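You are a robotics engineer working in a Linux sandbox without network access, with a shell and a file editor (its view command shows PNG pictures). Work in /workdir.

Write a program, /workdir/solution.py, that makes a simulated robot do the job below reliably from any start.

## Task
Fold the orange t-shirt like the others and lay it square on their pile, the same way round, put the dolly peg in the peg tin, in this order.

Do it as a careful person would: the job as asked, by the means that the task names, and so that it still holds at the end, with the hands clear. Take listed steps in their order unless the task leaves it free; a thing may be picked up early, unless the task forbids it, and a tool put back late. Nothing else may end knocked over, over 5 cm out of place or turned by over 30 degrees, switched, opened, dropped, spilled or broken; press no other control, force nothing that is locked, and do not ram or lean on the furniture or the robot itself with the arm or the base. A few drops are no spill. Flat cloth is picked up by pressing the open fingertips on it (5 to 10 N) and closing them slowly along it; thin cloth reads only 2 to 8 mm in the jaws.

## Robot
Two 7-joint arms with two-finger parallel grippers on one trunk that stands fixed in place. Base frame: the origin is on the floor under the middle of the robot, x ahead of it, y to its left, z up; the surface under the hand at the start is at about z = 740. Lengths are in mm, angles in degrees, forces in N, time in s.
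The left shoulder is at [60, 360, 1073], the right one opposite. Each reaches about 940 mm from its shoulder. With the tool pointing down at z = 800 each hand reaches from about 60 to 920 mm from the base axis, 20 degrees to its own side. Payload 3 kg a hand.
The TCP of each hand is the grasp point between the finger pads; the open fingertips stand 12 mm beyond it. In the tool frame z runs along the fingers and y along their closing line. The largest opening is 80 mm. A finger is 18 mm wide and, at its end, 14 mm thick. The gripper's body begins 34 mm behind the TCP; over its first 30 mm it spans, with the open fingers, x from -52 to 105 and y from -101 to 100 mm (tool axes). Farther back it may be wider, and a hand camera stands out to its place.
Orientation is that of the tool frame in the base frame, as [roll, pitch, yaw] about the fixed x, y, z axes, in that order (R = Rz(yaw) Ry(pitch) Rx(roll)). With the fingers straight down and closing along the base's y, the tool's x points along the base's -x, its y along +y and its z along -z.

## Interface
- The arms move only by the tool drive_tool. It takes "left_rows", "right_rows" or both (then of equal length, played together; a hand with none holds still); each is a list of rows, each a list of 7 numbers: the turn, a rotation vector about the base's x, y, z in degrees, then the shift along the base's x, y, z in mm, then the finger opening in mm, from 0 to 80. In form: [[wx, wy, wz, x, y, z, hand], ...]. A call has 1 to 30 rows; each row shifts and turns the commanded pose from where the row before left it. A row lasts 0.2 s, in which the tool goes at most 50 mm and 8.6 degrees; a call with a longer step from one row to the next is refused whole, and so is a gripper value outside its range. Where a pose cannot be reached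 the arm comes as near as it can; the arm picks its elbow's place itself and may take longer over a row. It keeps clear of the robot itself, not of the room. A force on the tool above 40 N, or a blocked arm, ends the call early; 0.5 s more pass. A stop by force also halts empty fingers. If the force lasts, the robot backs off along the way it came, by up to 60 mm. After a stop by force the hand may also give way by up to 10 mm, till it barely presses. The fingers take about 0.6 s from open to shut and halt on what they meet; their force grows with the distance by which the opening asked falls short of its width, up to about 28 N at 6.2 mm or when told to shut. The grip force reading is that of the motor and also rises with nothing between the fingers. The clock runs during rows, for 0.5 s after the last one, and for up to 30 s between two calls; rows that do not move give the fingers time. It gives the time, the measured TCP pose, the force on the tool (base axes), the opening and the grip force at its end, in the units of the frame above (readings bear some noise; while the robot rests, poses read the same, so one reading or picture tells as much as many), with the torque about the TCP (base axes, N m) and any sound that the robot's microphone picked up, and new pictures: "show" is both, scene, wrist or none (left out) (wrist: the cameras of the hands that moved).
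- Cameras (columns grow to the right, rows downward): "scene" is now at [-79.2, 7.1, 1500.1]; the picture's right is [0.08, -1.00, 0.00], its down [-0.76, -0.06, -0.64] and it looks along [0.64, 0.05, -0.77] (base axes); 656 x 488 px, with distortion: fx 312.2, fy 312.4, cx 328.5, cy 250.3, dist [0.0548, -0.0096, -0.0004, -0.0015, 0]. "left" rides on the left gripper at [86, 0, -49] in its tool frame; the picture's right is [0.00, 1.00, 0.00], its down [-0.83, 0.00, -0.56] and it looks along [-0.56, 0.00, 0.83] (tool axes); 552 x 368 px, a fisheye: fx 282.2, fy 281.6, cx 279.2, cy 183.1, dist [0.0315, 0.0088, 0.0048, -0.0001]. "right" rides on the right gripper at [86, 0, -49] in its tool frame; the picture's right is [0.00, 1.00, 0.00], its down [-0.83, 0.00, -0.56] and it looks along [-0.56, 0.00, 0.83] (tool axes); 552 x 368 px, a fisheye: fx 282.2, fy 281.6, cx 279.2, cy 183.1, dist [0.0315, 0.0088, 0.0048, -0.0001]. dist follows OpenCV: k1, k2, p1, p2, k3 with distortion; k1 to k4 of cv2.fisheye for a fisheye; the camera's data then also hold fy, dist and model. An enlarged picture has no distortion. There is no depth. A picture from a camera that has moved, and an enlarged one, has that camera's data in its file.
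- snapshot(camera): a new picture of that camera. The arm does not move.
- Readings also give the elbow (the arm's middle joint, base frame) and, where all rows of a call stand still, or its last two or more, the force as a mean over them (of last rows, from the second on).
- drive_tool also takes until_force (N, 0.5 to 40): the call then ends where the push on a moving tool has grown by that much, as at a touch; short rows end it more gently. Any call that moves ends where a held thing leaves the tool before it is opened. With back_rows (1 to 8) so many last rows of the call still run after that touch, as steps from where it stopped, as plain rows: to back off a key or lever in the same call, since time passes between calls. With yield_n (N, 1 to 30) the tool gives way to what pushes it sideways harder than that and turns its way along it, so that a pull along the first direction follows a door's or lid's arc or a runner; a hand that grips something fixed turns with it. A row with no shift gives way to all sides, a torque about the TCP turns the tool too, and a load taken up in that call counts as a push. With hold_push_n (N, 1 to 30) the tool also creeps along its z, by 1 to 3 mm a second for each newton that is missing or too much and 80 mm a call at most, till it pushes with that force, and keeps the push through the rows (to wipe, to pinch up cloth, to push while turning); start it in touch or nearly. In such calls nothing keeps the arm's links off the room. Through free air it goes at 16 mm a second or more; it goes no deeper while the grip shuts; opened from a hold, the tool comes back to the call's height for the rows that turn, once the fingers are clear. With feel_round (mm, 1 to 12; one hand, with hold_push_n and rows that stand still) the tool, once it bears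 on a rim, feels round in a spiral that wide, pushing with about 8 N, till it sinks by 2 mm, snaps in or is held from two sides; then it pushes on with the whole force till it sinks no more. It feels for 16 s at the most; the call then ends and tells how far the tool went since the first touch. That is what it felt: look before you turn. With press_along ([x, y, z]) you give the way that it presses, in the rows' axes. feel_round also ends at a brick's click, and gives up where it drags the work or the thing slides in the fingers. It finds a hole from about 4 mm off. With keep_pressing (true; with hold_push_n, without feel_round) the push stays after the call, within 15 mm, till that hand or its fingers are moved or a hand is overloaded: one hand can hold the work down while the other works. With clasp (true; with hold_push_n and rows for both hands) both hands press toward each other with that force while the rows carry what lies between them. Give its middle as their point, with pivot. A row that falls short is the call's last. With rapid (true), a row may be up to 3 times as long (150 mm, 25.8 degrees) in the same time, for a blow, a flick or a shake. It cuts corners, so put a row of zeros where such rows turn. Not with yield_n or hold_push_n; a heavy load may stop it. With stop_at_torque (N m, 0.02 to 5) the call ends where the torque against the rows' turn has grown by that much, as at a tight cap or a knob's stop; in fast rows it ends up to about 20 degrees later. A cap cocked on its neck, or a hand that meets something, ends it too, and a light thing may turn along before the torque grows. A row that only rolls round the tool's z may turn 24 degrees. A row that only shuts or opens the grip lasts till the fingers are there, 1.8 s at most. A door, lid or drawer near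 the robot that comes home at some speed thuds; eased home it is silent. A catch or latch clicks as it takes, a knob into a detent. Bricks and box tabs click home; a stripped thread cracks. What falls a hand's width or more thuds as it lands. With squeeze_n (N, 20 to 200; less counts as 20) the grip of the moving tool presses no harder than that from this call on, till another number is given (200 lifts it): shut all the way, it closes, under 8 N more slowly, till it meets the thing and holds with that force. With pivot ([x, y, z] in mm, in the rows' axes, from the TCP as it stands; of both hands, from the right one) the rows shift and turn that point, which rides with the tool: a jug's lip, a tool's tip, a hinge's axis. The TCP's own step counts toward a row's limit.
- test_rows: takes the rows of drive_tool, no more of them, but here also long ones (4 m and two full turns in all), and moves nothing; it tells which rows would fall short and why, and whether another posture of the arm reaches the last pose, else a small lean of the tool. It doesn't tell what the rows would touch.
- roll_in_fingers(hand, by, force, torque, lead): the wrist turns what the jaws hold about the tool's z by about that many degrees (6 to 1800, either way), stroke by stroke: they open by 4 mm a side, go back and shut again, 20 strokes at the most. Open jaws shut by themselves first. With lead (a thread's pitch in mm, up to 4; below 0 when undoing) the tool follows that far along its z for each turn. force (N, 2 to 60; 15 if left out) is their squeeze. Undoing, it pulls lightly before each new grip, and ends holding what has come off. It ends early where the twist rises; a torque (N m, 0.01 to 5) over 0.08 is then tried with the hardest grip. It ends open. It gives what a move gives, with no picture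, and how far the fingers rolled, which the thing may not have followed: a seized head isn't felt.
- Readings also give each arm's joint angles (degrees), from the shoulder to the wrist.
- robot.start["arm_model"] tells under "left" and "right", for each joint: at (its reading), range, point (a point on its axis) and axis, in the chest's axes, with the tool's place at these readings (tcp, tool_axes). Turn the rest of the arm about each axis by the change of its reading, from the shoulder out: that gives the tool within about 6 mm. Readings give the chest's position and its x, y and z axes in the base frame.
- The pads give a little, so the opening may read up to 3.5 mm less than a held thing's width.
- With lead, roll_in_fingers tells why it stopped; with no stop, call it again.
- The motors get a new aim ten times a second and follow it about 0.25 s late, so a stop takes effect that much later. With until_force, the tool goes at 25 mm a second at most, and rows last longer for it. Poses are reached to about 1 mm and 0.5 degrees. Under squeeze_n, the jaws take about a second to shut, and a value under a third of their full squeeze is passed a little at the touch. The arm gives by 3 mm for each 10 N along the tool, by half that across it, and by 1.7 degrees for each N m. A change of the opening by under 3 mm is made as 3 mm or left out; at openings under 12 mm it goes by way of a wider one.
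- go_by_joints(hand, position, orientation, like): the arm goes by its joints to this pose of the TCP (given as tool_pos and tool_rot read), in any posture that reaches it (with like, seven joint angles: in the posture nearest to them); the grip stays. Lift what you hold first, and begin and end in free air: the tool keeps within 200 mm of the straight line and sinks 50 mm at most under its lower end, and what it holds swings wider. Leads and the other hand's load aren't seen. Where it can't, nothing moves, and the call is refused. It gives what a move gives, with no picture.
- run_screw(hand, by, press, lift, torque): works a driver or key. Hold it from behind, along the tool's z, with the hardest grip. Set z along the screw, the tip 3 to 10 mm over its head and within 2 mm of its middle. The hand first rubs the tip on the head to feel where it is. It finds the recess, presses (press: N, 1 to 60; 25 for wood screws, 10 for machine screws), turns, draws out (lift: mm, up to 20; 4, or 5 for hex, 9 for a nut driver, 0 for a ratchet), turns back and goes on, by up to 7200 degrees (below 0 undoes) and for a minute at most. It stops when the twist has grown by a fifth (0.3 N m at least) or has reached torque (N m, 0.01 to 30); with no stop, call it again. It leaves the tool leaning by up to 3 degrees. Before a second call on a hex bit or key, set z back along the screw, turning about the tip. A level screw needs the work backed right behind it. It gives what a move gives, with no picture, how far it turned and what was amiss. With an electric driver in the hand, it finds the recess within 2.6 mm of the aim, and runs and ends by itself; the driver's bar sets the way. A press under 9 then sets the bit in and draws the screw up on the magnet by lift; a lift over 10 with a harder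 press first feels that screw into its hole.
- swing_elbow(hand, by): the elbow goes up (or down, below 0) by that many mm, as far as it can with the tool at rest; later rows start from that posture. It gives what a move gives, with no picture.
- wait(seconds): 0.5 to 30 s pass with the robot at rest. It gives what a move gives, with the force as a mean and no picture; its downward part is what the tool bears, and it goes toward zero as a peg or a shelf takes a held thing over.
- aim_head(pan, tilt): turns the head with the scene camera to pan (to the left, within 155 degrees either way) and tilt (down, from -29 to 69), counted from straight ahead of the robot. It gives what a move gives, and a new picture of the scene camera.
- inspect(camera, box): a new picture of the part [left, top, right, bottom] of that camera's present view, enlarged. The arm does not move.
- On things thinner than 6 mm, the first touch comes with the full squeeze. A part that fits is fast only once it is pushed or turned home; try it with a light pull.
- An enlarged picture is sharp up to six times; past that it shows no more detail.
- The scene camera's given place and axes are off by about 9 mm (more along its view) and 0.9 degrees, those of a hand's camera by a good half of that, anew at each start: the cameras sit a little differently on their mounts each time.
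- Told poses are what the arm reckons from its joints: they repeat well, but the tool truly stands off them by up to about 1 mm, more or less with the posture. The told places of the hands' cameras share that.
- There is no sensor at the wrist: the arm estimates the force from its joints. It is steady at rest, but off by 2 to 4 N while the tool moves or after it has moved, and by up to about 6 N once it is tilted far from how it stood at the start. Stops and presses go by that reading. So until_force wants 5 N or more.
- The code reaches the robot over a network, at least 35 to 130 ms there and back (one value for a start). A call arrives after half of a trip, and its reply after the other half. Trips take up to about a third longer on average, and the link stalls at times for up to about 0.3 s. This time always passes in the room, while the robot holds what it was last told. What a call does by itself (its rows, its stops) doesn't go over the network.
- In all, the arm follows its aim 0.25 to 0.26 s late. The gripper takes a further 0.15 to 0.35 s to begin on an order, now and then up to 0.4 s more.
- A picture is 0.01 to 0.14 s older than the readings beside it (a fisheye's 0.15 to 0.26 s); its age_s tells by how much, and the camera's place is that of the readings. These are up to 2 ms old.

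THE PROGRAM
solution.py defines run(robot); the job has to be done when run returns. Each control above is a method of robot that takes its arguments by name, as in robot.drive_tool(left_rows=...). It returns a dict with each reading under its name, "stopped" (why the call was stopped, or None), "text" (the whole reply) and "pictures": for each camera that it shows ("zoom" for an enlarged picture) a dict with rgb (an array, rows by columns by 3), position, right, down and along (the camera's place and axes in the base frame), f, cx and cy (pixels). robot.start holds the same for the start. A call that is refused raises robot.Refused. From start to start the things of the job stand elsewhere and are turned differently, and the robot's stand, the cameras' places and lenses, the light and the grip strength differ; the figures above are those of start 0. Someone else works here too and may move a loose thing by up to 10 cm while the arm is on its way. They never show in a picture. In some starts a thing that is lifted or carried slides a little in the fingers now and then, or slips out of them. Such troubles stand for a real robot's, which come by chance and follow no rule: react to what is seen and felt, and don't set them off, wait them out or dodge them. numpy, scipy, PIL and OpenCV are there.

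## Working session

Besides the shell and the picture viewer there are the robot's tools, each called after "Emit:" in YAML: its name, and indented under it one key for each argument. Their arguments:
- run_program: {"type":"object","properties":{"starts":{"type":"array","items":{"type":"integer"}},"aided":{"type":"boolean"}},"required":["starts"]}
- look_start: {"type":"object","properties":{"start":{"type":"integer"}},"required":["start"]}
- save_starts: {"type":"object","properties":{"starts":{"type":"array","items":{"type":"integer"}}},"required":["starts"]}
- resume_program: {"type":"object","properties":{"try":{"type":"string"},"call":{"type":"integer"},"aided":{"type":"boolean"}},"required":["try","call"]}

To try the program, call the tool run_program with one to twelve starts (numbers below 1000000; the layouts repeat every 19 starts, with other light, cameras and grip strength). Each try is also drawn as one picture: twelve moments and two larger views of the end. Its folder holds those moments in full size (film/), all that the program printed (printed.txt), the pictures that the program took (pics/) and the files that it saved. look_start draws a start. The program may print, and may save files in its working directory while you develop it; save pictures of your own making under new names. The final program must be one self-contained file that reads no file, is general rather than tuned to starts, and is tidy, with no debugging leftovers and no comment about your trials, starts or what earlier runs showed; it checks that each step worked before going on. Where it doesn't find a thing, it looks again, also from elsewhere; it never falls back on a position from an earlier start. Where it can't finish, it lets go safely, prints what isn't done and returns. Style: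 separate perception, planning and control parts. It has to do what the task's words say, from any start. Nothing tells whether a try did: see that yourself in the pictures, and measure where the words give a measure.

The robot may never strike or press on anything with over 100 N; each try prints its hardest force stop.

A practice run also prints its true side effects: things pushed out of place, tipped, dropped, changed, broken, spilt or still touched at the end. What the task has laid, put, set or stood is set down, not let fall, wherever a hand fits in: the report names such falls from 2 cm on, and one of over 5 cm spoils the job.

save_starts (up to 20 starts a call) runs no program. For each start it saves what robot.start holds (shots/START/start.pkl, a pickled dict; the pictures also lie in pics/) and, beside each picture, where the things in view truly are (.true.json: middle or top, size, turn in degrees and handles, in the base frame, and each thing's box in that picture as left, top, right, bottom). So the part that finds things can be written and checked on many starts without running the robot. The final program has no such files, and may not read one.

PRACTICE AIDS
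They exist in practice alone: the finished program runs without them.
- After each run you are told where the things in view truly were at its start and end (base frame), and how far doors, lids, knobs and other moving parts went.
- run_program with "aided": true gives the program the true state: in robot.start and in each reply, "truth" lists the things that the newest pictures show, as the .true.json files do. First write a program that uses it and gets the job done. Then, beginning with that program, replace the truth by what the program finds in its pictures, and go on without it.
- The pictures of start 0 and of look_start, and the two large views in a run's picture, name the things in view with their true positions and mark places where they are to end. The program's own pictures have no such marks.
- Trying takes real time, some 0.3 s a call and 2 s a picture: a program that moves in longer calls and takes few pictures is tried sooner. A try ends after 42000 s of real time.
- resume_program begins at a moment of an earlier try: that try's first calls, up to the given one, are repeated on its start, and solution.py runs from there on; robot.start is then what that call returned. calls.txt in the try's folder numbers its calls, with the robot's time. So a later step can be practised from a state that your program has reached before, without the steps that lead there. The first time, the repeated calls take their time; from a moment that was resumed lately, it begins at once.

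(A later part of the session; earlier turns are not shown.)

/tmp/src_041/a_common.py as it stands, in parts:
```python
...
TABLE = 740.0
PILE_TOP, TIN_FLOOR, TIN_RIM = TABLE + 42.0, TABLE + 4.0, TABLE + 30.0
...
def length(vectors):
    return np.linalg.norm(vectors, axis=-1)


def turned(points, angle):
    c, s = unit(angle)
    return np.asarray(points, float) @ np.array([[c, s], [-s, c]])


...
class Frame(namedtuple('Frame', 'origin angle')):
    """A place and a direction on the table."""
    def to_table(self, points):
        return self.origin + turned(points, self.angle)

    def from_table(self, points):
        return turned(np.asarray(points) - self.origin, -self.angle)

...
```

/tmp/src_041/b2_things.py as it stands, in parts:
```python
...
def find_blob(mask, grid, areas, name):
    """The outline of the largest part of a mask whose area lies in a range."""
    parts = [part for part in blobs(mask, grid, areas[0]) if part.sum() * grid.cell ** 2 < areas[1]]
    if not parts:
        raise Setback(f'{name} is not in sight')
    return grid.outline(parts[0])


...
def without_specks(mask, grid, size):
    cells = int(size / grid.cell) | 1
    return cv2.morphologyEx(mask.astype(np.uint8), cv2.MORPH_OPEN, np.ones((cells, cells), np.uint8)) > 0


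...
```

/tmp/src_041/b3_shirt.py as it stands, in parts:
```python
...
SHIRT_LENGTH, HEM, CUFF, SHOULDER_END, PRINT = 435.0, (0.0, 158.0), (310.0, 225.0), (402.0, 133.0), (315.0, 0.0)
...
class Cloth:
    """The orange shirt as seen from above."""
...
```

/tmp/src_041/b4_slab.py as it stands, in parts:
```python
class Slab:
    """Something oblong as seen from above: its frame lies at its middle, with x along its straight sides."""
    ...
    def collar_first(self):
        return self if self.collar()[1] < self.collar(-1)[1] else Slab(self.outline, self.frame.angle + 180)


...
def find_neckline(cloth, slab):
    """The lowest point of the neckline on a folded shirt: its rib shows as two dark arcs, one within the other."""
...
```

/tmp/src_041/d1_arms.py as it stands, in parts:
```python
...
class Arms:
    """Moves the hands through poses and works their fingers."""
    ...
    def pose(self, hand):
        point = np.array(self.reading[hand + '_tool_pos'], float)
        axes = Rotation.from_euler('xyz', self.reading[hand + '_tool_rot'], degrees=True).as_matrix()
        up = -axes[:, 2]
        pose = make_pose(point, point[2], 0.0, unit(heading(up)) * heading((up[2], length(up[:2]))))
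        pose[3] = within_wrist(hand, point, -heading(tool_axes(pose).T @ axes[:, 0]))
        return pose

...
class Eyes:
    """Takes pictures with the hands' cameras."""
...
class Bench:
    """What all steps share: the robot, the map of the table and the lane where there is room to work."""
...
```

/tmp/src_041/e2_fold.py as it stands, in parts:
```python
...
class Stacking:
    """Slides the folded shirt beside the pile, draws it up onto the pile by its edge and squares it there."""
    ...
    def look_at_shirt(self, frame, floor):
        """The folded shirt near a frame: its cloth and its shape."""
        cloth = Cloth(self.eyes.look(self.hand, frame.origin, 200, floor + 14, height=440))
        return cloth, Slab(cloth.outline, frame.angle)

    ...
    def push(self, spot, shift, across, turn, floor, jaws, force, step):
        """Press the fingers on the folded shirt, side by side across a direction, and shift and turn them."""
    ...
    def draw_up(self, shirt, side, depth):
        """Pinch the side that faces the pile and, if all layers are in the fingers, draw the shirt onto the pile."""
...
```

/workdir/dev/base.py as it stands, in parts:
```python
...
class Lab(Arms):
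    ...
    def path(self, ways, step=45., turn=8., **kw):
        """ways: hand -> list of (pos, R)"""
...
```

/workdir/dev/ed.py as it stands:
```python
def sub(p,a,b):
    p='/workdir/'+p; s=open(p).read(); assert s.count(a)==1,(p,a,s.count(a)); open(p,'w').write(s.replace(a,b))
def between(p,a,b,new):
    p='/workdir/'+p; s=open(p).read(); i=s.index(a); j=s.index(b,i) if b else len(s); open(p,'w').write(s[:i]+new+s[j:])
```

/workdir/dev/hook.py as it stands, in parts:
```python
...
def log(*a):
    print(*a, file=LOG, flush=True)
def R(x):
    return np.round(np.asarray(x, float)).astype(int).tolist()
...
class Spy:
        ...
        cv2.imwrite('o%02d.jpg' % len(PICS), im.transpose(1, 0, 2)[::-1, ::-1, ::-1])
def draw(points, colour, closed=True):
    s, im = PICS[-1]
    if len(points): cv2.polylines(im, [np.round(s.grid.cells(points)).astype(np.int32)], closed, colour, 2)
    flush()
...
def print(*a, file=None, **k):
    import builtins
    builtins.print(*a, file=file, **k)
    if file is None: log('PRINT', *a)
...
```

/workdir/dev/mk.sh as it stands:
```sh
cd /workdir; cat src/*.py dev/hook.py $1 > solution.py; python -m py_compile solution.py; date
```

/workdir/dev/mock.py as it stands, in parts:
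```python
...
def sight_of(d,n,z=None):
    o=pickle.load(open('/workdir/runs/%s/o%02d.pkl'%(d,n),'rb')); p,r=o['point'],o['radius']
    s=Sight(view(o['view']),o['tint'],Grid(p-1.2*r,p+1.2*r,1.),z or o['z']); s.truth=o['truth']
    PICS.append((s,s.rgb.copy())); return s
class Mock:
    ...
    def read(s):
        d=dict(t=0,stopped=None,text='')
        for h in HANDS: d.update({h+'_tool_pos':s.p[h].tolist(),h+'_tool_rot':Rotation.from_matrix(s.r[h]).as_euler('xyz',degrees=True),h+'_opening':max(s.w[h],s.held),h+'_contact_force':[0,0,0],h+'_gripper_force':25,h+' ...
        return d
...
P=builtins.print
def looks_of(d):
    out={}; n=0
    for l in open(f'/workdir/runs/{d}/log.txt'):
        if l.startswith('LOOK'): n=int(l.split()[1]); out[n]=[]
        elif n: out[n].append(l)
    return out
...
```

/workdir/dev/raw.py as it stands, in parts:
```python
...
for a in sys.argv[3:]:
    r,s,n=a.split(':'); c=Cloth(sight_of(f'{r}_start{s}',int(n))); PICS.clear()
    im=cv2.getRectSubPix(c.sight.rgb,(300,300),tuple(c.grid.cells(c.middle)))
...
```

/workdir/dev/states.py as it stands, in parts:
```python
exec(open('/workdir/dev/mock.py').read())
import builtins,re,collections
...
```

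```bash
cd /workdir && cat dev/mock.py; grep -nE "^LOOK|MOUNTS|STACKED|SLAB" runs/041_start292/log.txt | cut -c1-200; grep -nE "^LOOK" runs/041_start294/log.txt | cut -c1-40; tail -25 runs/041_start292/calls.txt | cut -c1-150
```

```text
import os,sys,glob,pickle
os.makedirs('/tmp/mock',exist_ok=True); os.chdir('/tmp/mock')
exec(''.join(open(f).read() for f in sorted(glob.glob('/workdir/src/*.py'))+['/workdir/dev/hook.py']))
def view(d):
    v=View.__new__(View); v.__dict__.update(d); return v
def table_of(d):
    return TableMap([Sight(view(v),t,TableMap.GRID,TABLE) for v,t in pickle.load(open('/workdir/runs/'+d+'/survey.pkl','rb'))])
def sight_of(d,n,z=None):
    o=pickle.load(open('/workdir/runs/%s/o%02d.pkl'%(d,n),'rb')); p,r=o['point'],o['radius']
    s=Sight(view(o['view']),o['tint'],Grid(p-1.2*r,p+1.2*r,1.),z or o['z']); s.truth=o['truth']
    PICS.append((s,s.rgb.copy())); return s
class Mock:
    class Refused(Exception): pass
    def __init__(s):
        s.p={h:PARKING[h][:3].copy() for h in HANDS}; s.r={h:tool_axes(PARKING[h]) for h in HANDS}; s.w=dict.fromkeys(HANDS,80.); s.start=s.read()
    def read(s):
        d=dict(t=0,stopped=None,text='')
        for h in HANDS: d.update({h+'_tool_pos':s.p[h].tolist(),h+'_tool_rot':Rotation.from_matrix(s.r[h]).as_euler('xyz',degrees=True),h+'_opening':max(s.w[h],s.held),h+'_contact_force':[0,0,0],h+'_gripper_force':25,h+'_joint angles':[0]*7})
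        return d
    held=2.4
    def drive_tool(s,**k):
        for h in HANDS:
            for row in k.get(h+'_rows',[]):
                assert length(row[:3])<=8.6 and length(row[3:6])<=50,row
                s.p[h]=s.p[h]+row[3:6]; s.r[h]=Rotation.from_rotvec(row[:3],degrees=True).as_matrix()@s.r[h]; s.w[h]=row[6]
                if 'until_force' in k: break
        return s.read()
    def go_by_joints(s,hand,position,orientation,like):
        s.p[hand]=np.array(position); s.r[hand]=Rotation.from_euler('xyz',orientation,degrees=True).as_matrix(); return s.read()
SWING_LOG=1e9
class MockEyes:
    def __init__(s,d,ns): s.d,s.ns=d,list(ns)
    def look(s,*a,**k):
        if not s.ns: raise StopIteration
        return sight_of(s.d,s.ns.pop(0))
import builtins,re
P=builtins.print
def looks_of(d):
    out={}; n=0
    for l in open(f'/workdir/runs/{d}/log.txt'):
        if l.startswith('LOOK'): n=int(l.split()[1]); out[n]=[]
        elif n: out[n].append(l)
    return out
def table_at(d,n,survey=None):
    """The map as it stood at look n."""
    t=table_of(survey or d)
    ks=[k for k,ls in looks_of(d).items() if k<=n and any(l.startswith('  LANE') for l in ls)]
    for k in ks[-3:]: t.update(sight_of(d,k))
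    return t
def map_pic(t,*polys):
    im=np.dstack([t.top*120,t.things*160+(t.from_tall<0)*95,t.GRID.fill(*polys)*255]).astype(np.uint8)
    return im.transpose(1,0,2)[::-1,::-1][50:].copy()
FIRST={int(d[-3:])%19:os.path.basename(d) for d in sorted(glob.glob('/workdir/runs/03[0147]_*')+glob.glob('/workdir/runs/029_*')) if os.path.exists(d+'/survey.pkl') and open(d+'/log.txt').read().count('MOUNTS')==1}
7:MOUNTS {'left': [-0.669, 7.917, -0.601, -0.666, 0.117, 0.043], 'right': [-6.53, 3.692, 4.421, 0.196, -0.249, -0.464]} {'left': [-0.24, 0.031], 'right': [-0.272, 0.029]}
10:LOOK 1 call 20 [[512, 230, 746], [504, 205, 746], [566, 131, 745], [441, 280, 745]] [551, 265, 745] 0.25 818.0
11:  SLAB [492, -548] 5.9 [217, 179] 0.908
15:LOOK 2 call 24 [[512, 230, 746], [504, 205, 746], [566, 131, 745], [441, 280, 745]] [551, 265, 745] 0.25 818.0
24:LOOK 3 call 36 [[604, -87, 765], [581, -109, 742], [474, -163, 741], [591, -71, 741]] [649, -198, 741] 0.3 808.0
32:LOOK 4 call 45 [[594, -52, 742], [581, -268, 747], [609, -475, 956], [591, -152, 741]] [607, -383, 742] 0.31 968.0
43:LOOK 5 call 59 [[724, 149, 746], [605, -121, 756], [858, -347, 756], [518, -37, 741]] [643, -258, 742] 0.61 769.0
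58:LOOK 6 call 74 [[757, 54, 752], [837, -244, 752], [536, -390, 744], [426, 40, 741]] [402, -213, 742] 0.95 763.0
71:LOOK 7 call 85 [[779, -66, 755], [837, -243, 752], [537, -389, 745], [458, 38, 747]] [401, -211, 742] 0.86 772.0
82:LOOK 8 call 98 [[782, -77, 752], [837, -244, 752], [537, -389, 745], [524, -190, 767]] [401, -211, 742] 0.71 776.0
94:LOOK 9 call 109 [[787, -77, 751], [805, -124, 765], [568, -360, 745], [526, -190, 768]] [402, -213, 742] 0.59 776.0
105:LOOK 10 call 120 [[787, -77, 751], [799, -111, 754], [496, -164, 765], [527, -186, 763]] [402, -214, 742] 0.48 790.0
108:  SLAB [601, -155] 17.3 [438, 173] 0.909
132:LOOK 11 call 149 [[726, -67, 748], [743, -106, 751], [630, -97, 745], [654, -144, 753]] [778, -92, 742] 0.27 778.0
133:  SLAB [668, -111] 15.2 [228, 194] 0.882
137:LOOK 12 call 152 [[726, -67, 748], [743, -106, 751], [630, -97, 745], [654, -144, 753]] [778, -92, 742] 0.27 778.0
138:  SLAB [492, -547] 5.9 [217, 179] 0.910
146:LOOK 13 call 160 [[530, -237, 748], [539, -279, 751], [431, -250, 746], [447, -302, 753]] [576, -269, 742] 0.27 776.0
147:  SLAB [465, -269] 6.1 [227, 194] 0.884
159:LOOK 14 call 172 [[552, -514, 790], [565, -563, 792], [459, -529, 788], [475, -576, 792]] [599, -551, 783] 0.27 823.0
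160:  SLAB [494, -548] 6.7 [223, 201] 0.873
168:LOOK 15 call 180 [[552, -514, 790], [564, -566, 792], [458, -529, 787], [472, -577, 792]] [597, -555, 783] 0.28 817.0
169:  SLAB [492, -549] 4.8 [224, 202] 0.885
173:STACKED
176:LOOK 16 call 183 [[552, -514, 790], [564, -566, 792], [458, -529, 787], [472, -577, 792]] [597, -555, 783] 0.28 817.0
177:  SLAB [762, -513] 117.4 [131, 101] 0.973
179:LOOK 17 call 187 [[552, -514, 790], [564, -566, 792], [458, -529, 787], [472, -577, 792]] [597, -555, 783] 0.28 817.0
188:LOOK 18 call 199 [[552, -514, 790], [564, -566, 792], [458, -529, 787], [472, -577, 792]] [597, -555, 783] 0.28 817.0
189:  SLAB [762, -511] 117.1 [131, 101] 0.971
191:LOOK 19 call 202 [[552, -514, 790], [564, -566, 792], [458, -529, 787], [472, -577, 792]] [597, -555, 783] 0.28 817.0
196:LOOK 20 call 208 [[552, -514, 790], [564, -566, 792], [458, -529, 787], [472, -577, 792]] [597, -555, 783] 0.28 817.0
201:LOOK 21 call 214 [[552, -514, 790], [564, -566, 792], [458, -529, 787], [472, -577, 792]] [597, -555, 783] 0.28 817.0
202:  SLAB [761, -512] 117.4 [131, 101] 0.973
204:LOOK 22 call 216 [[552, -514, 790], [564, -566, 792], [458, -529, 787], [472, -577, 792]] [597, -555, 783] 0.28 817.0
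10:LOOK 1 call 20 [[467, 490, 746], [469
16:LOOK 2 call 24 [[467, 490, 746], [469
25:LOOK 3 call 36 [[523, 114, 760], [487
33:LOOK 4 call 45 [[516, 113, 754], [378
44:LOOK 5 call 58 [[650, 336, 756], [475
59:LOOK 6 call 73 [[723, 221, 753], [707
72:LOOK 7 call 86 [[725, 225, 753], [716
84:LOOK 8 call 100 [[725, 225, 753], [71
97:LOOK 9 call 114 [[718, 109, 756], [71
108:LOOK 10 call 127 [[710, 91, 755], [7
126:LOOK 11 call 145 [[660, 86, 755], [6
131:LOOK 12 call 148 [[660, 86, 755], [6
141:LOOK 13 call 156 [[462, 2, 753], [46
154:LOOK 14 call 168 [[457, -280, 791], 
163:LOOK 15 call 176 [[457, -281, 791], 
171:LOOK 16 call 179 [[457, -281, 791], 
174:LOOK 17 call 183 [[457, -281, 791], 
183:LOOK 18 call 195 [[457, -281, 791], 
186:LOOK 19 call 199 [[457, -281, 791], 
191:LOOK 20 call 206 [[457, -281, 791], 
196:LOOK 21 call 212 [[457, -281, 791], 
199:LOOK 22 call 214 [[457, -281, 791], 
193 424.3 s drive_tool
194 426.2 s drive_tool
195 427.9 s drive_tool
196 430.8 s go_by_joints
197 434.1 s go_by_joints
198 435.1 s drive_tool
199 435.2 s inspect
200 437.5 s go_by_joints
201 438.6 s drive_tool
202 438.7 s inspect
203 442.0 s go_by_joints
204 443.8 s drive_tool
205 445.9 s drive_tool
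206 446.9 s drive_tool
207 450.3 s drive_tool
208 450.5 s inspect
209 452.6 s drive_tool
210 454.5 s drive_tool
211 456.6 s drive_tool
212 458.4 s go_by_joints
213 459.4 s drive_tool
214 459.5 s inspect
215 460.9 s drive_tool
216 461.0 s inspect
217 464.0 s go_by_joints
```

```bash
cd /workdir && cat > dev/at.py <<'E'
exec(open('/workdir/dev/mock.py').read())
out={}
for a in sys.argv[1:]:
    r,s,n=a.split(':'); d=f'{r}_start{s}'; n=int(n)
    T=open(f'/workdir/runs/{d}/log.txt').read(); head=T[:T.index(f'LOOK {n} call')]
    m=re.findall(r'MOUNTS (\{.*?\}) (\{.*?\})',head)[-1]
    sg=sight_of(d,1); o=find_blob(sg.green,sg.grid,(25e3,7e4),'p')
    pos=eval(re.findall(r' r(\[.*?\])',head)[-1])
    out[a]=dict(mounts=eval(m[0]),tints=eval(m[1]),pile=np.round(o[::2]).astype(int).tolist(),pos=pos)
    P(a,re.search(rf'LOOK {n} call \d+',T)[0],pos)
open('/workdir/dev/states.py','w').write('STATES=%r\n'%out+'''
def stacking_at(robot):
    b = Bench.__new__(Bench); b.arms = arms = Arms(Spy(robot)); b.eyes = Eyes(arms); b.table = None
    name = min(STATES, key=lambda k: length(arms.pose('right')[:4] - STATES[k]['pos'][:4])); S = STATES[name]; log(name)
    b.eyes.mounts = {h: np.array(v) for h, v in S['mounts'].items()}; b.eyes.table_tints = {h: np.array(v, np.float32) for h, v in S['tints'].items()}
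    s = Stacking.__new__(Stacking); s.bench, s.arms, s.eyes, s.hand = b, arms, b.eyes, 'right'
    s.pile = Slab(np.array(S['pile'], float)).collar_first()
    return s
''')
E
python dev/at.py 041:292:14 041:294:14 041:301:15 041:287:14 041:286:14
cat > dev/t13b.py <<'E'
X, Y, JAWS, FORCE, GAIN = 20, 50, 80.0, 5, 1.3
def run(robot):
    s = stacking_at(robot)
    cloth, shirt = s.look_at_shirt(s.pile.frame, PILE_TOP)
    for k in range(2):
        aside = shirt.frame.from_table(find_neckline(cloth, shirt))[1]
        if abs(aside) < 7: break
        spot = shirt.frame.to_table((X, aside - np.sign(aside) * Y)); shift = turned((0, -GAIN * aside), shirt.frame.angle)
        draw([spot, spot + shift], (0, 255, 0))
        s.push(spot, shift, shirt.frame.angle + 90, 0.0, PILE_TOP, jaws=JAWS, force=FORCE, step=8)
        cloth, shirt = s.look_at_shirt(s.pile.frame, PILE_TOP)
E
cat dev/states.py dev/t13b.py > dev/t13.py; sh dev/mk.sh dev/t13.py
```

```text
041:292:14 LOOK 14 call 172 [551, -547, 1100, 0, 24, 0]
041:294:14 LOOK 14 call 168 [450, -287, 1101, 0, 24, 0]
041:301:15 LOOK 15 call 169 [443, -661, 1100, 0, 24, 0]
041:287:14 LOOK 14 call 179 [599, -405, 1100, 0, 24, 0]
041:286:14 LOOK 14 call 155 [457, -505, 1100, 0, 24, 0]
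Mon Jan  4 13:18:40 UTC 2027
```

```bash
cd /workdir && python dev/at.py 041:292:13 041:294:13 041:301:14 041:287:13 041:286:13
cat > dev/t13b.py <<'E'
X, Y, JAWS, FORCE, GAIN = 20, 50, 80.0, 5, 1.3
def run(robot):
    s = stacking_at(robot)
    cloth, shirt = s.look_at_shirt(Frame(s.pile.frame.to_table((0, 280)), s.pile.frame.angle), TABLE)
    s.draw_up(shirt, 1, 44)
    cloth, shirt = s.look_at_shirt(s.pile.frame, PILE_TOP)
    for k in range(2):
        aside = shirt.frame.from_table(find_neckline(cloth, shirt))[1]
        if abs(aside) < 7: break
        spot = shirt.frame.to_table((X, aside - np.sign(aside) * Y)); shift = turned((0, -GAIN * aside), shirt.frame.angle)
        draw([spot, spot + shift], (0, 255, 0))
        s.push(spot, shift, shirt.frame.angle + 90, 0.0, PILE_TOP, jaws=JAWS, force=FORCE, step=8)
        cloth, shirt = s.look_at_shirt(s.pile.frame, PILE_TOP)
E
cat dev/states.py dev/t13b.py > dev/t13.py; sh dev/mk.sh dev/t13.py
```

```text
041:292:13 LOOK 13 call 160 [464, -211, 1100, 90, 0, 24]
041:294:13 LOOK 13 call 156 [392, 48, 1100, 90, 0, 24]
041:301:14 LOOK 14 call 157 [376, -325, 1100, 90, 0, 24]
041:287:13 LOOK 13 call 167 [549, -68, 1100, 90, 0, 24]
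041:286:13 LOOK 13 call 143 [407, -168, 1100, 90, 0, 24]
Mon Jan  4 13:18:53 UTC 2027
```

Emit:
resume_program:
  try: "041_start292"
  call: 160
  aided: true

```text
start 292: the program crashed; ended at 357 s after 0 calls; force stops 0; side effects: none; picture: runs/042_start292/film.png
truly, at the start (base frame, mm): orange t-shirt middle [542.0, 218.0, 770.0], its own corners (two of the hem, then the upper outer ends) [[512.0, 230.0, 746.0], [504.0, 205.0, 746.0], [566.0, 131.0, 745.0], [441.0, 280.0, 745.0]], the middle of its top edge [551.0, 265.0, 745.0], 25% lying open; dolly peg middle [803.0, 256.0, 748.0], turned -41.0 degrees; peg tin top [763.0, -512.0, 744.0], turned -63.0 degrees; shallow laundry basket middle [531.0, 204.0, 765.0], turned -82.0 degrees; yellow two-by-two brick middle [416.0, 420.0, 752.0], turned 94.0 degrees; blue two-by-two brick middle [533.0, 451.0, 752.0], turned 87.0 degrees; clear blue two-by-two brick middle [536.0, 514.0, 752.0], turned -94.0 degrees; blue two-by-four brick middle [414.0, 496.0, 752.0], turned -91.0 degrees; red two-by-four brick middle [595.0, 554.0, 752.0], turned 91.0 degrees; black two-by-two brick middle [532.0, 573.0, 752.0], turned 94.0 degrees; yellow two-by-two brick middle [476.0, 571.0, 752.0], turned -92.0 degrees; folded green t-shirt middle [496.0, -548.0, 771.0], turned -85.0 degrees; peg tin middle [763.0, -512.0, 755.0], turned -63.0 degrees
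truly, at the end (base frame, mm): orange t-shirt middle [454.0, -275.0, 753.0], its own corners (two of the hem, then the upper outer ends) [[530.0, -237.0, 748.0], [539.0, -279.0, 751.0], [431.0, -250.0, 746.0], [447.0, -302.0, 753.0]], the middle of its top edge [576.0, -269.0, 742.0], 27% lying open; dolly peg middle [803.0, 256.0, 748.0], turned -41.0 degrees; peg tin top [763.0, -512.0, 744.0], turned -63.0 degrees; yellow two-by-two brick middle [414.0, 571.0, 752.0], turned 86.0 degrees; blue two-by-four brick middle [414.0, 496.0, 752.0], turned -91.0 degrees; yellow two-by-two brick middle [476.0, 571.0, 752.0], turned -92.0 degrees; yellow two-by-two brick middle [416.0, 420.0, 752.0], turned 94.0 degrees; black two-by-two brick middle [532.0, 573.0, 752.0], turned 94.0 degrees; grey base plate middle [501.0, 727.0, 745.0], turned 90.0 degrees; clear blue two-by-two brick middle [536.0, 514.0, 752.0], turned -94.0 degrees; blue two-by-two brick middle [533.0, 451.0, 752.0], turned 87.0 degrees; red two-by-four brick middle [595.0, 554.0, 752.0], turned 91.0 degrees
Traceback (most recent call last):
  File "solution.py", line 1919, in run
    s = stacking_at(robot)
  File "solution.py", line 1915, in stacking_at
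    s.pile = Slab(np.array(S['pile'], float)).collar_first()
             ~~~~~~~~~~~~~~~~~~~~~~~~~~~~~~~~~~~~~~~~~~~~~^^
  File "solution.py", line 609, in collar_first
    return self if self.collar()[1] < self.collar(-1)[1] else Slab(self.outline, self.frame.angle + 180)
                   ~~~~~~~~~~~^^
  File "solution.py", line 606, in collar
    return find_collar(self.outline, Frame(end, self.frame.angle + 90 + 90 * direction))
  File "solution.py", line 1878, in find_collar
    draw(f.to_table(COLLAR), (0, 255, 255), False)
    ~~~~^^^^^^^^^^^^^^^^^^^^^^^^^^^^^^^^^^^^^^^^^^
  File "solution.py", line 1797, in draw
    s, im = PICS[-1]
            ~~~~^^^^
IndexError: list index out of range
```

```bash
cd /workdir && python - <<'E'
exec(open('dev/ed.py').read())
sub('dev/hook.py',"def draw(points, colour, closed=True):\n","def draw(points, colour, closed=True):\n    if not PICS: return\n")
E
cat > dev/last.py <<'E'
import glob,sys,cv2,numpy as np,re
rows=[]
for r in sys.argv[1:]:
    d=glob.glob(f'/workdir/runs/{r}_*')[0]
    print(d); print(''.join(l for l in open(d+'/log.txt') if re.match('  FOLD|PRINT',l)))
    ims=[cv2.imread(f)[80:400,80:400].copy() for f in sorted(glob.glob(d+'/o??.jpg'))][:6]
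    cv2.putText(ims[0],r,(5,18),0,.6,(255,255,255),2)
    rows.append(ims)
n=max(map(len,rows))
cv2.imwrite('/workdir/pics/a.png',np.vstack([np.hstack(i+[i[0]*0]*(n-len(i))) for i in rows]))
E
sh dev/mk.sh dev/t13.py
```

```text
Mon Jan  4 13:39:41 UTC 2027
```

Emit:
resume_program:
  try: "041_start292"
  call: 160
  aided: true

```text
start 292: the program ran to its end; ended at 403 s after 27 calls; force stops 0; side effects: none; picture: runs/043_start292/film.png
truly, at the start (base frame, mm): orange t-shirt middle [542.0, 218.0, 770.0], its own corners (two of the hem, then the upper outer ends) [[512.0, 230.0, 746.0], [504.0, 205.0, 746.0], [566.0, 131.0, 745.0], [441.0, 280.0, 745.0]], the middle of its top edge [551.0, 265.0, 745.0], 25% lying open; dolly peg middle [803.0, 256.0, 748.0], turned -41.0 degrees; peg tin top [763.0, -512.0, 744.0], turned -63.0 degrees; shallow laundry basket middle [531.0, 204.0, 765.0], turned -82.0 degrees; yellow two-by-two brick middle [416.0, 420.0, 752.0], turned 94.0 degrees; blue two-by-two brick middle [533.0, 451.0, 752.0], turned 87.0 degrees; clear blue two-by-two brick middle [536.0, 514.0, 752.0], turned -94.0 degrees; blue two-by-four brick middle [414.0, 496.0, 752.0], turned -91.0 degrees; red two-by-four brick middle [595.0, 554.0, 752.0], turned 91.0 degrees; black two-by-two brick middle [532.0, 573.0, 752.0], turned 94.0 degrees; yellow two-by-two brick middle [476.0, 571.0, 752.0], turned -92.0 degrees; folded green t-shirt middle [496.0, -548.0, 771.0], turned -85.0 degrees; peg tin middle [763.0, -512.0, 755.0], turned -63.0 degrees
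truly, at the end (base frame, mm): orange t-shirt middle [477.0, -547.0, 794.0], its own corners (two of the hem, then the upper outer ends) [[547.0, -495.0, 790.0], [565.0, -556.0, 791.0], [456.0, -527.0, 787.0], [477.0, -577.0, 793.0]], the middle of its top edge [597.0, -528.0, 783.0], 28% lying open; dolly peg middle [803.0, 256.0, 748.0], turned -41.0 degrees; peg tin top [763.0, -512.0, 744.0], turned -63.0 degrees; yellow two-by-two brick middle [414.0, 571.0, 752.0], turned 86.0 degrees; folded green t-shirt middle [496.0, -548.0, 771.0], turned -85.0 degrees; blue two-by-four brick middle [414.0, 496.0, 752.0], turned -91.0 degrees; folded red t-shirt middle [508.0, -541.0, 750.0], turned -88.0 degrees; yellow two-by-two brick middle [476.0, 571.0, 752.0], turned -92.0 degrees; yellow two-by-two brick middle [416.0, 420.0, 752.0], turned 94.0 degrees; black two-by-two brick middle [532.0, 573.0, 752.0], turned 94.0 degrees; grey base plate middle [501.0, 727.0, 745.0], turned 90.0 degrees; clear blue two-by-two brick middle [536.0, 514.0, 752.0], turned -94.0 degrees; blue two-by-two brick middle [533.0, 451.0, 752.0], turned 87.0 degrees; red two-by-four brick middle [595.0, 554.0, 752.0], turned 91.0 degrees
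```

```bash
cd /workdir; python dev/last.py 043
```

```text
/workdir/runs/043_start292
  FOLD [227, 194] full 0.883 bulge 6 neckline [60, -16] creased 0.000 off [3, 280] -0.1 edge 287 neck [110, -11]
  FOLD [223, 201] full 0.876 bulge 7 neckline [60, -18] creased 0.003 off [-1, -1] 1.1 edge 14 neck [104, -16]
  FOLD [224, 199] full 0.880 bulge 3 neckline [59, -8] creased 0.000 off [1, 6] 3.2 edge 22 neck [104, -9]
  FOLD [226, 198] full 0.877 bulge 5 neckline [60, -6] creased 0.000 off [1, 9] 2.8 edge 24 neck [106, -6]
```

View /workdir/pics/a.png

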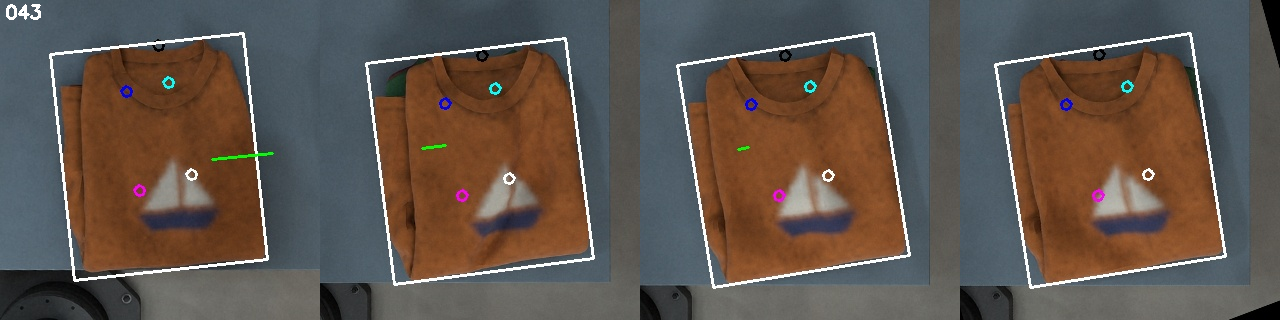

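```bash
cd /workdir && sed -i 's/^X, Y, JAWS.*/X, Y, JAWS, FORCE, GAIN = 86, 58, 0.0, 5, 1.3/' dev/t13b.py; sed -i 's/JAWS, FORCE, GAIN = 86, 58, 0.0/JAWS, FORCE, GAIN = 86, 55, 14.0/' dev/t13b.py; cat dev/states.py dev/t13b.py > dev/t13.py; sh dev/mk.sh dev/t13.py
```

```text
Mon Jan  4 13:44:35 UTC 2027
```

Emit:
resume_program:
  try: "041_start292"
  call: 160
  aided: true

```text
start 292: the program ran to its end; ended at 406 s after 30 calls; force stops 0; side effects: none; picture: runs/044_start292/film.png
truly, at the start (base frame, mm): orange t-shirt middle [542.0, 218.0, 770.0], its own corners (two of the hem, then the upper outer ends) [[512.0, 230.0, 746.0], [504.0, 205.0, 746.0], [566.0, 131.0, 745.0], [441.0, 280.0, 745.0]], the middle of its top edge [551.0, 265.0, 745.0], 25% lying open; dolly peg middle [803.0, 256.0, 748.0], turned -41.0 degrees; peg tin top [763.0, -512.0, 744.0], turned -63.0 degrees; shallow laundry basket middle [531.0, 204.0, 765.0], turned -82.0 degrees; yellow two-by-two brick middle [416.0, 420.0, 752.0], turned 94.0 degrees; blue two-by-two brick middle [533.0, 451.0, 752.0], turned 87.0 degrees; clear blue two-by-two brick middle [536.0, 514.0, 752.0], turned -94.0 degrees; blue two-by-four brick middle [414.0, 496.0, 752.0], turned -91.0 degrees; red two-by-four brick middle [595.0, 554.0, 752.0], turned 91.0 degrees; black two-by-two brick middle [532.0, 573.0, 752.0], turned 94.0 degrees; yellow two-by-two brick middle [476.0, 571.0, 752.0], turned -92.0 degrees; folded green t-shirt middle [496.0, -548.0, 771.0], turned -85.0 degrees; peg tin middle [763.0, -512.0, 755.0], turned -63.0 degrees
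truly, at the end (base frame, mm): orange t-shirt middle [478.0, -549.0, 795.0], its own corners (two of the hem, then the upper outer ends) [[545.0, -494.0, 790.0], [567.0, -550.0, 792.0], [455.0, -530.0, 786.0], [479.0, -574.0, 793.0]], the middle of its top edge [597.0, -527.0, 783.0], 28% lying open; dolly peg middle [803.0, 256.0, 748.0], turned -41.0 degrees; peg tin top [763.0, -512.0, 744.0], turned -63.0 degrees; yellow two-by-two brick middle [414.0, 571.0, 752.0], turned 86.0 degrees; folded green t-shirt middle [496.0, -548.0, 771.0], turned -85.0 degrees; blue two-by-four brick middle [414.0, 496.0, 752.0], turned -91.0 degrees; folded red t-shirt middle [508.0, -541.0, 750.0], turned -88.0 degrees; yellow two-by-two brick middle [476.0, 571.0, 752.0], turned -92.0 degrees; yellow two-by-two brick middle [416.0, 420.0, 752.0], turned 94.0 degrees; black two-by-two brick middle [532.0, 573.0, 752.0], turned 94.0 degrees; grey base plate middle [501.0, 727.0, 745.0], turned 90.0 degrees; clear blue two-by-two brick middle [536.0, 514.0, 752.0], turned -94.0 degrees; blue two-by-two brick middle [533.0, 451.0, 752.0], turned 87.0 degrees; red two-by-four brick middle [595.0, 554.0, 752.0], turned 91.0 degrees
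```

```bash
cd /workdir; python dev/last.py 044; grep push runs/044*/log.txt
```

```text
/workdir/runs/044_start292
  FOLD [227, 194] full 0.883 bulge 5 neckline [62, -14] creased 0.000 off [3, 280] -0.1 edge 287 neck [110, -11]
  FOLD [223, 201] full 0.866 bulge 9 neckline [61, -18] creased 0.003 off [-2, -2] 2.1 edge 17 neck [105, -14]
  FOLD [226, 200] full 0.868 bulge 7 neckline [62, -8] creased 0.000 off [-1, 5] 5.0 edge 24 neck [106, -10]
  FOLD [227, 199] full 0.870 bulge 6 neckline [62, -6] creased 0.000 off [0, 6] 6.0 edge 27 neck [107, -8]

t=385/151 push.travel r[569, -501, 808, 98, 0, 0] f[1, 0, 1] w13.8 g0 
t=388/171 _run_module_as_main._run_code.push r[569, -501, 802, 98, 0, 0] f[-1, -1, 5] w13.8 g0 
t=389/190 _run_code.push r[566, -479, 802, 98, 0, 0] f[1, -4, 5] w13.8 g0 
t=398/207 push.travel r[566, -481, 809, 101, 0, 0] f[0, 0, 1] w14.4 g0 
t=400/226 _run_module_as_main._run_code.push r[565, -481, 803, 101, 0, 0] f[0, -1, 4] w14.4 g0 
t=401/239 _run_code.push r[564, -472, 803, 101, 0, 0] f[0, -5, 3] w14.4 g0 
```

View /workdir/pics/a.png

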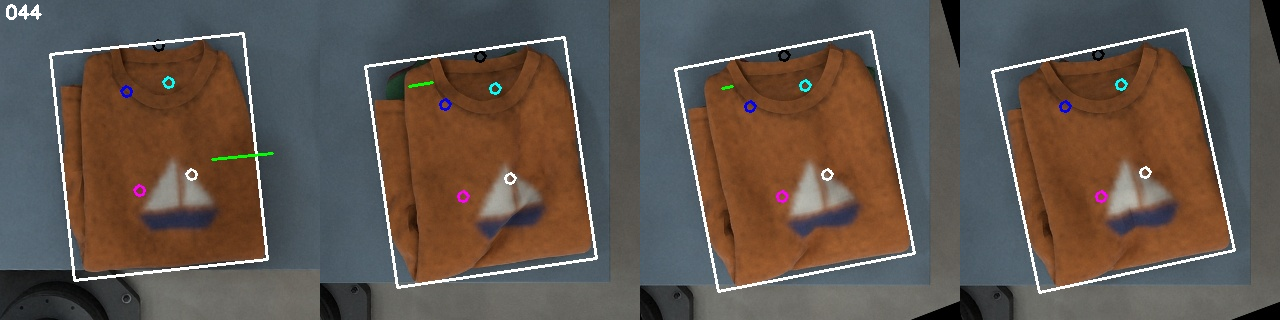

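```bash
cd /workdir && cat > dev/shear.py <<'E'
exec(open('/workdir/dev/mock.py').read())
def T(d,n):
    t=[t for t in pickle.load(open(f'{d}/o{n:02d}.pkl','rb'))['truth'] if 'orange' in t['name']][0]; return np.array(t['own_corners']+[t['neck']])
for d in sorted(sum((glob.glob(f'/workdir/runs/{r}_*') for r in sys.argv[1:]),[])):
    L=open(d+'/log.txt').read().split('\n'); ws=[]
    for i,l in enumerate(L):
        if l.startswith('LOOK'): n=int(l.split()[1]); ws=[]
        m=re.search(r'SLAB \[(-?\d+), (-?\d+)\] (\S+) \[(\d+), (\d+)\] (\S+)',l)
        if m: F=Frame(np.array([float(m[1]),float(m[2])]),float(m[3])); W=float(m[5])
        if 'draw_up' in l: ws.append(re.search(r' w(\S+)',l)[1])
        if 'draw_up.carry' in l:
            m=next(filter(None,(re.search(r'SLAB \[(-?\d+), (-?\d+)\] (\S+) \[(\d+), (\d+)\] (\S+)',x) for x in L[i:])))
            G=Frame(np.array([float(m[1]),float(m[2])]),float(m[3]))
            try: a,b=F.from_table(T(d,n)[:,:2]),G.from_table(T(d,n+1)[:,:2])
            except Exception: continue
            r=lambda a:(a[4,1]-a[:2,1])
            P(d[14:],n,'W %d->%s'%(W,m[5]),'w',ws[-3:],'neck-hems',R(r(a)),'d',R(r(b)-r(a)),'neck',R([a[4,1],b[4,1]]))
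E
python dev/shear.py 037 038 041
```

```text
037_start247 86 W 184->189 w ['10.7', '10.7', '10.4'] neck-hems [-23, -3] d [0, 15] neck [-10, -6]
037_start248 13 W 180->190 w ['9.0', '9.2', '8.7'] neck-hems [-19, 20] d [2, 9] neck [-16, -5]
037_start255 26 W 180->183 w ['7.5', '7.5', '7.3'] neck-hems [-6, 19] d [-8, 1] neck [2, -5]
037_start256 39 W 179->193 w ['8.4', '8.4', '8.4'] neck-hems [1, 61] d [-12, 12] neck [11, 10]
037_start259 39 W 175->186 w ['8.5', '8.5', '8.4'] neck-hems [1, 70] d [-9, 7] neck [6, 2]
037_start261 13 W 196->204 w ['7.8', '7.8', '7.5'] neck-hems [-30, -5] d [-2, 9] neck [-13, -10]
037_start263 45 W 185->186 w ['7.4', '7.4', '7.0'] neck-hems [-28, 7] d [-7, 1] neck [-10, -20]
037_start264 13 W 174->180 w ['7.6', '7.6', '7.0'] neck-hems [-25, 4] d [-8, 4] neck [-12, -18]
038_start266 58 W 186->199 w ['7.1', '7.1', '7.0'] neck-hems [-23, 18] d [-2, 7] neck [-8, -8]
038_start268 45 W 176->189 w ['7.3', '7.3', '7.0'] neck-hems [-14, 25] d [-10, -1] neck [-12, -24]
038_start268 62 W 176->186 w ['9.8', '9.8', '9.2'] neck-hems [-17, 6] d [-9, 1] neck [-12, -22]
038_start269 13 W 195->200 w ['9.4', '9.4', '9.4'] neck-hems [-40, 24] d [1, 15] neck [-11, -5]
038_start270 44 W 197->203 w ['8.5', '8.5', '8.2'] neck-hems [-31, 9] d [-8, 6] neck [-8, -8]
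038_start272 25 W 186->192 w ['7.3', '7.3', '7.0'] neck-hems [-5, 30] d [-14, 2] neck [11, 2]
038_start273 29 W 168->182 w ['8.7', '8.7', '8.4'] neck-hems [-22, 3] d [7, 15] neck [1, 1]
038_start273 50 W 183->179 w ['6.9', '6.9', '6.9'] neck-hems [3, 44] d [3, 8] neck [16, 12]
038_start276 13 W 179->193 w ['8.1', '8.1', '7.9'] neck-hems [-1, 29] d [-20, -6] neck [11, 0]
038_start277 34 W 171->180 w ['7.9', '7.9', '7.9'] neck-hems [-5, 16] d [-1, 5] neck [2, 3]
038_start281 25 W 192->196 w ['8.6', '8.6', '8.4'] neck-hems [-7, 27] d [1, 11] neck [-7, -6]
038_start284 23 W 196->210 w ['9.2', '9.2', '8.8'] neck-hems [-1, 18] d [-12, 11] neck [-3, -3]
038_start284 68 W 173->192 w ['8.7', '8.7', '8.5'] neck-hems [-35, 16] d [-15, 3] neck [-11, -22]
041_start285 13 W 188->198 w ['8.5', '8.5', '8.3'] neck-hems [-4, 47] d [-2, 10] neck [12, 13]
041_start286 13 W 195->222 w ['7.9', '7.9', '7.5'] neck-hems [-14, 19] d [-8, 11] neck [-15, -19]
041_start286 39 W 195->206 w ['10.2', '10.2', '9.9'] neck-hems [-20, 2] d [-9, 1] neck [-7, -11]
041_start287 13 W 184->192 w ['9.4', '9.4', '8.8'] neck-hems [-24, 14] d [-8, 9] neck [-11, -15]
041_start287 49 W 184->189 w ['9.4', '9.4', '9.1'] neck-hems [-25, 31] d [-5, 8] neck [-7, -7]
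041_start288 13 W 195->200 w ['8.3', '8.3', '8.0'] neck-hems [-23, 16] d [-6, 1] neck [4, 2]
041_start289 13 W 185->193 w ['8.1', '8.1', '7.8'] neck-hems [8, 62] d [-8, 3] neck [0, 2]
041_start290 39 W 190->197 w ['7.0', '7.0', '6.6'] neck-hems [-24, 15] d [-8, -1] neck [0, -1]
041_start292 13 W 194->201 w ['8.4', '8.4', '7.8'] neck-hems [-37, 6] d [-6, 2] neck [-12, -15]
041_start293 13 W 190->192 w ['8.6', '8.6', '7.8'] neck-hems [-1, 44] d [-10, -4] neck [19, 10]
041_start294 13 W 183->188 w ['7.0', '7.0', '6.5'] neck-hems [-17, 12] d [-3, 8] neck [-6, -9]
041_start297 13 W 193->194 w ['9.2', '9.2', '9.2'] neck-hems [-15, 28] d [-1, 3] neck [5, -3]
041_start301 14 W 191->196 w ['7.4', '7.0', '7.0'] neck-hems [-17, 27] d [-19, -1] neck [2, -11]
```

```bash
cd /workdir && cat dev/pick.py; python dev/pick.py 320 6 0.17 041:286:13-15 041:287:13-15 041:294:13-15 041:301:14-16 038:268:45-47 038:284:68-70
```

```text
import sys,glob,cv2,numpy as np
# pick.py width cols crop run:start:n,n,n ...   (n may be a-b)
w,cols,crop=int(sys.argv[1]),int(sys.argv[2]),float(sys.argv[3]); ims=[]
for a in sys.argv[4:]:
    run,st,ns=a.split(':')
    fs=sorted(glob.glob(f'runs/{int(run):03d}_start{st}/o*.jpg'),key=lambda f:int(f.split('/o')[-1][:-4]))
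    idx=[]
    for n in ns.split(','):
        if n.startswith('-'): idx+=list(range(max(len(fs)+int(n),0),len(fs)))
        elif '-' in n: idx+=list(range(int(n.split('-')[0])-1,int(n.split('-')[1])))
        else: idx.append(int(n)-1)
    for i in idx:
        if i>=len(fs): ims.append(np.zeros((w,w,3),np.uint8)); continue
        im=cv2.imread(fs[i]); n=int(len(im)*crop); im=cv2.resize(im[n:len(im)-n,n:len(im)-n],(w,w),interpolation=cv2.INTER_AREA)
        lab=f'{run}:{st}:{i+1}'
        cv2.putText(im,lab,(3,12),0,0.42,(0,0,0),3);cv2.putText(im,lab,(3,12),0,0.42,(255,255,255),1); ims.append(im)
while len(ims)%cols: ims.append(np.zeros((w,w,3),np.uint8))
cv2.imwrite('pics/a.png',np.vstack([np.hstack(ims[i:i+cols]) for i in range(0,len(ims),cols)]))
```

View /workdir/pics/a.png

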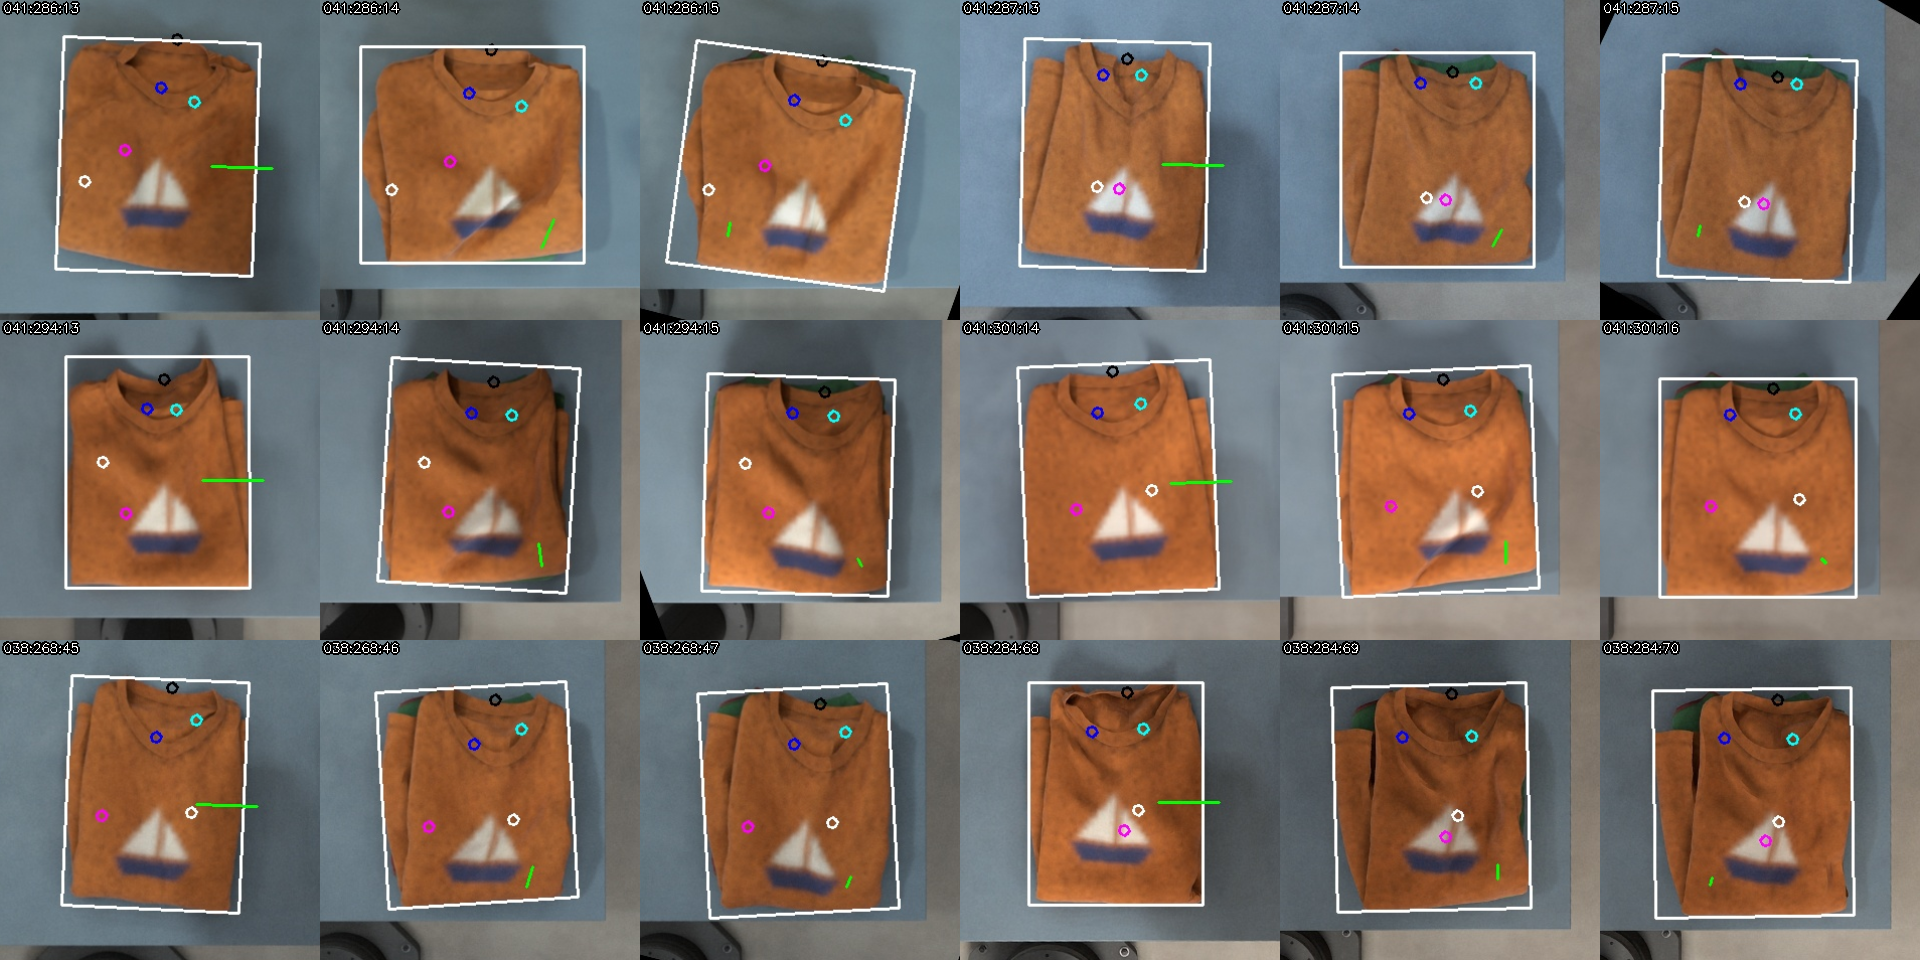

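```bash
cd /workdir && cat > /tmp/pw.py <<'E'
exec(open('/workdir/dev/mock.py').read())
rows=[]
for d in sorted(sum((glob.glob(f'/workdir/runs/{r}_*') for r in sys.argv[1:]),[])):
    d=os.path.basename(d); L=looks_of(d)
    for n,ls in L.items():
        f=[l for l in ls if l.startswith('  FOLD [')]
        if not f: continue
        a=float(re.search(r'SLAB \[.*?\] (\S+)',''.join(ls))[1])
        s=sight_of(d,n); c=Cloth(s); sl=Slab(c.outline,a)
        if sl.fullness<0.82: continue
        m=without_specks((c.depth>6)&~s.orange,c.grid,5)
        pts=sl.frame.from_table(c.grid.points[m])
        if not len(pts): continue
        im=s.rgb.transpose(1,0,2)[::-1,::-1,::-1][90:390,90:390]; im=cv2.resize(im,(190,190),interpolation=cv2.INTER_AREA)
        cv2.putText(im,'%s:%d %d %dx%d'%(d[-3:],n,m.sum(),*np.ptp(pts,axis=0)),(2,12),0,.42,(255,255,255),1)
        rows.append((m.sum(),im))
rows.sort(key=lambda r:r[0]); P([int(r[0]) for r in rows])
ims=[r[1] for r in rows[:40]]
cv2.imwrite('/workdir/pics/a.png',np.vstack([np.hstack(ims[i:i+10]) for i in range(0,40,10)]))
E
python /tmp/pw.py 037 038 041
```

```text
[2622, 2662, 2716, 2744, 2752, 2780, 2786, 2800, 2800, 2802, 2815, 2841, 2856, 2861, 2862, 2865, 2866, 2887, 2887, 2934, 2955, 2974, 2986, 2993, 3011, 3022, 3023, 3023, 3024, 3025, 3047, 3047, 3048, 3054, 3063, 3066, 3073, 3073, 3079, 3081, 3104, 3114, 3115, 3118, 3122, 3130, 3134, 3134, 3142, 3147, 3147, 3151, 3159, 3169, 3184, 3185, 3187, 3188, 3191, 3191, 3193, 3201, 3202, 3221, 3234, 3235, 3236, 3241, 3251, 3253, 3255, 3261, 3268, 3275, 3282, 3289, 3291, 3294, 3295, 3297, 3303, 3304, 3304, 3307, 3309, 3320, 3322, 3325, 3325, 3344, 3345, 3346, 3349, 3350, 3350, 3362, 3362, 3368, 3377, 3384, 3386, 3389, 3391, 3393, 3399, 3407, 3408, 3412, 3416, 3417, 3418, 3427, 3435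, 3437, 3440, 3447, 3451, 3454, 3456, 3462, 3475, 3480, 3485, 3498, 3503, 3504, 3507, 3519, 3523, 3529, 3531, 3539, 3557, 3561, 3578, 3586, 3588, 3600, 3610, 3611, 3612, 3613, 3615, 3619, 3645, 3648, 3654, 3656, 3657, 3658, 3672, 3700, 3719, 3746, 3769, 3775, 3803, 3829]
```

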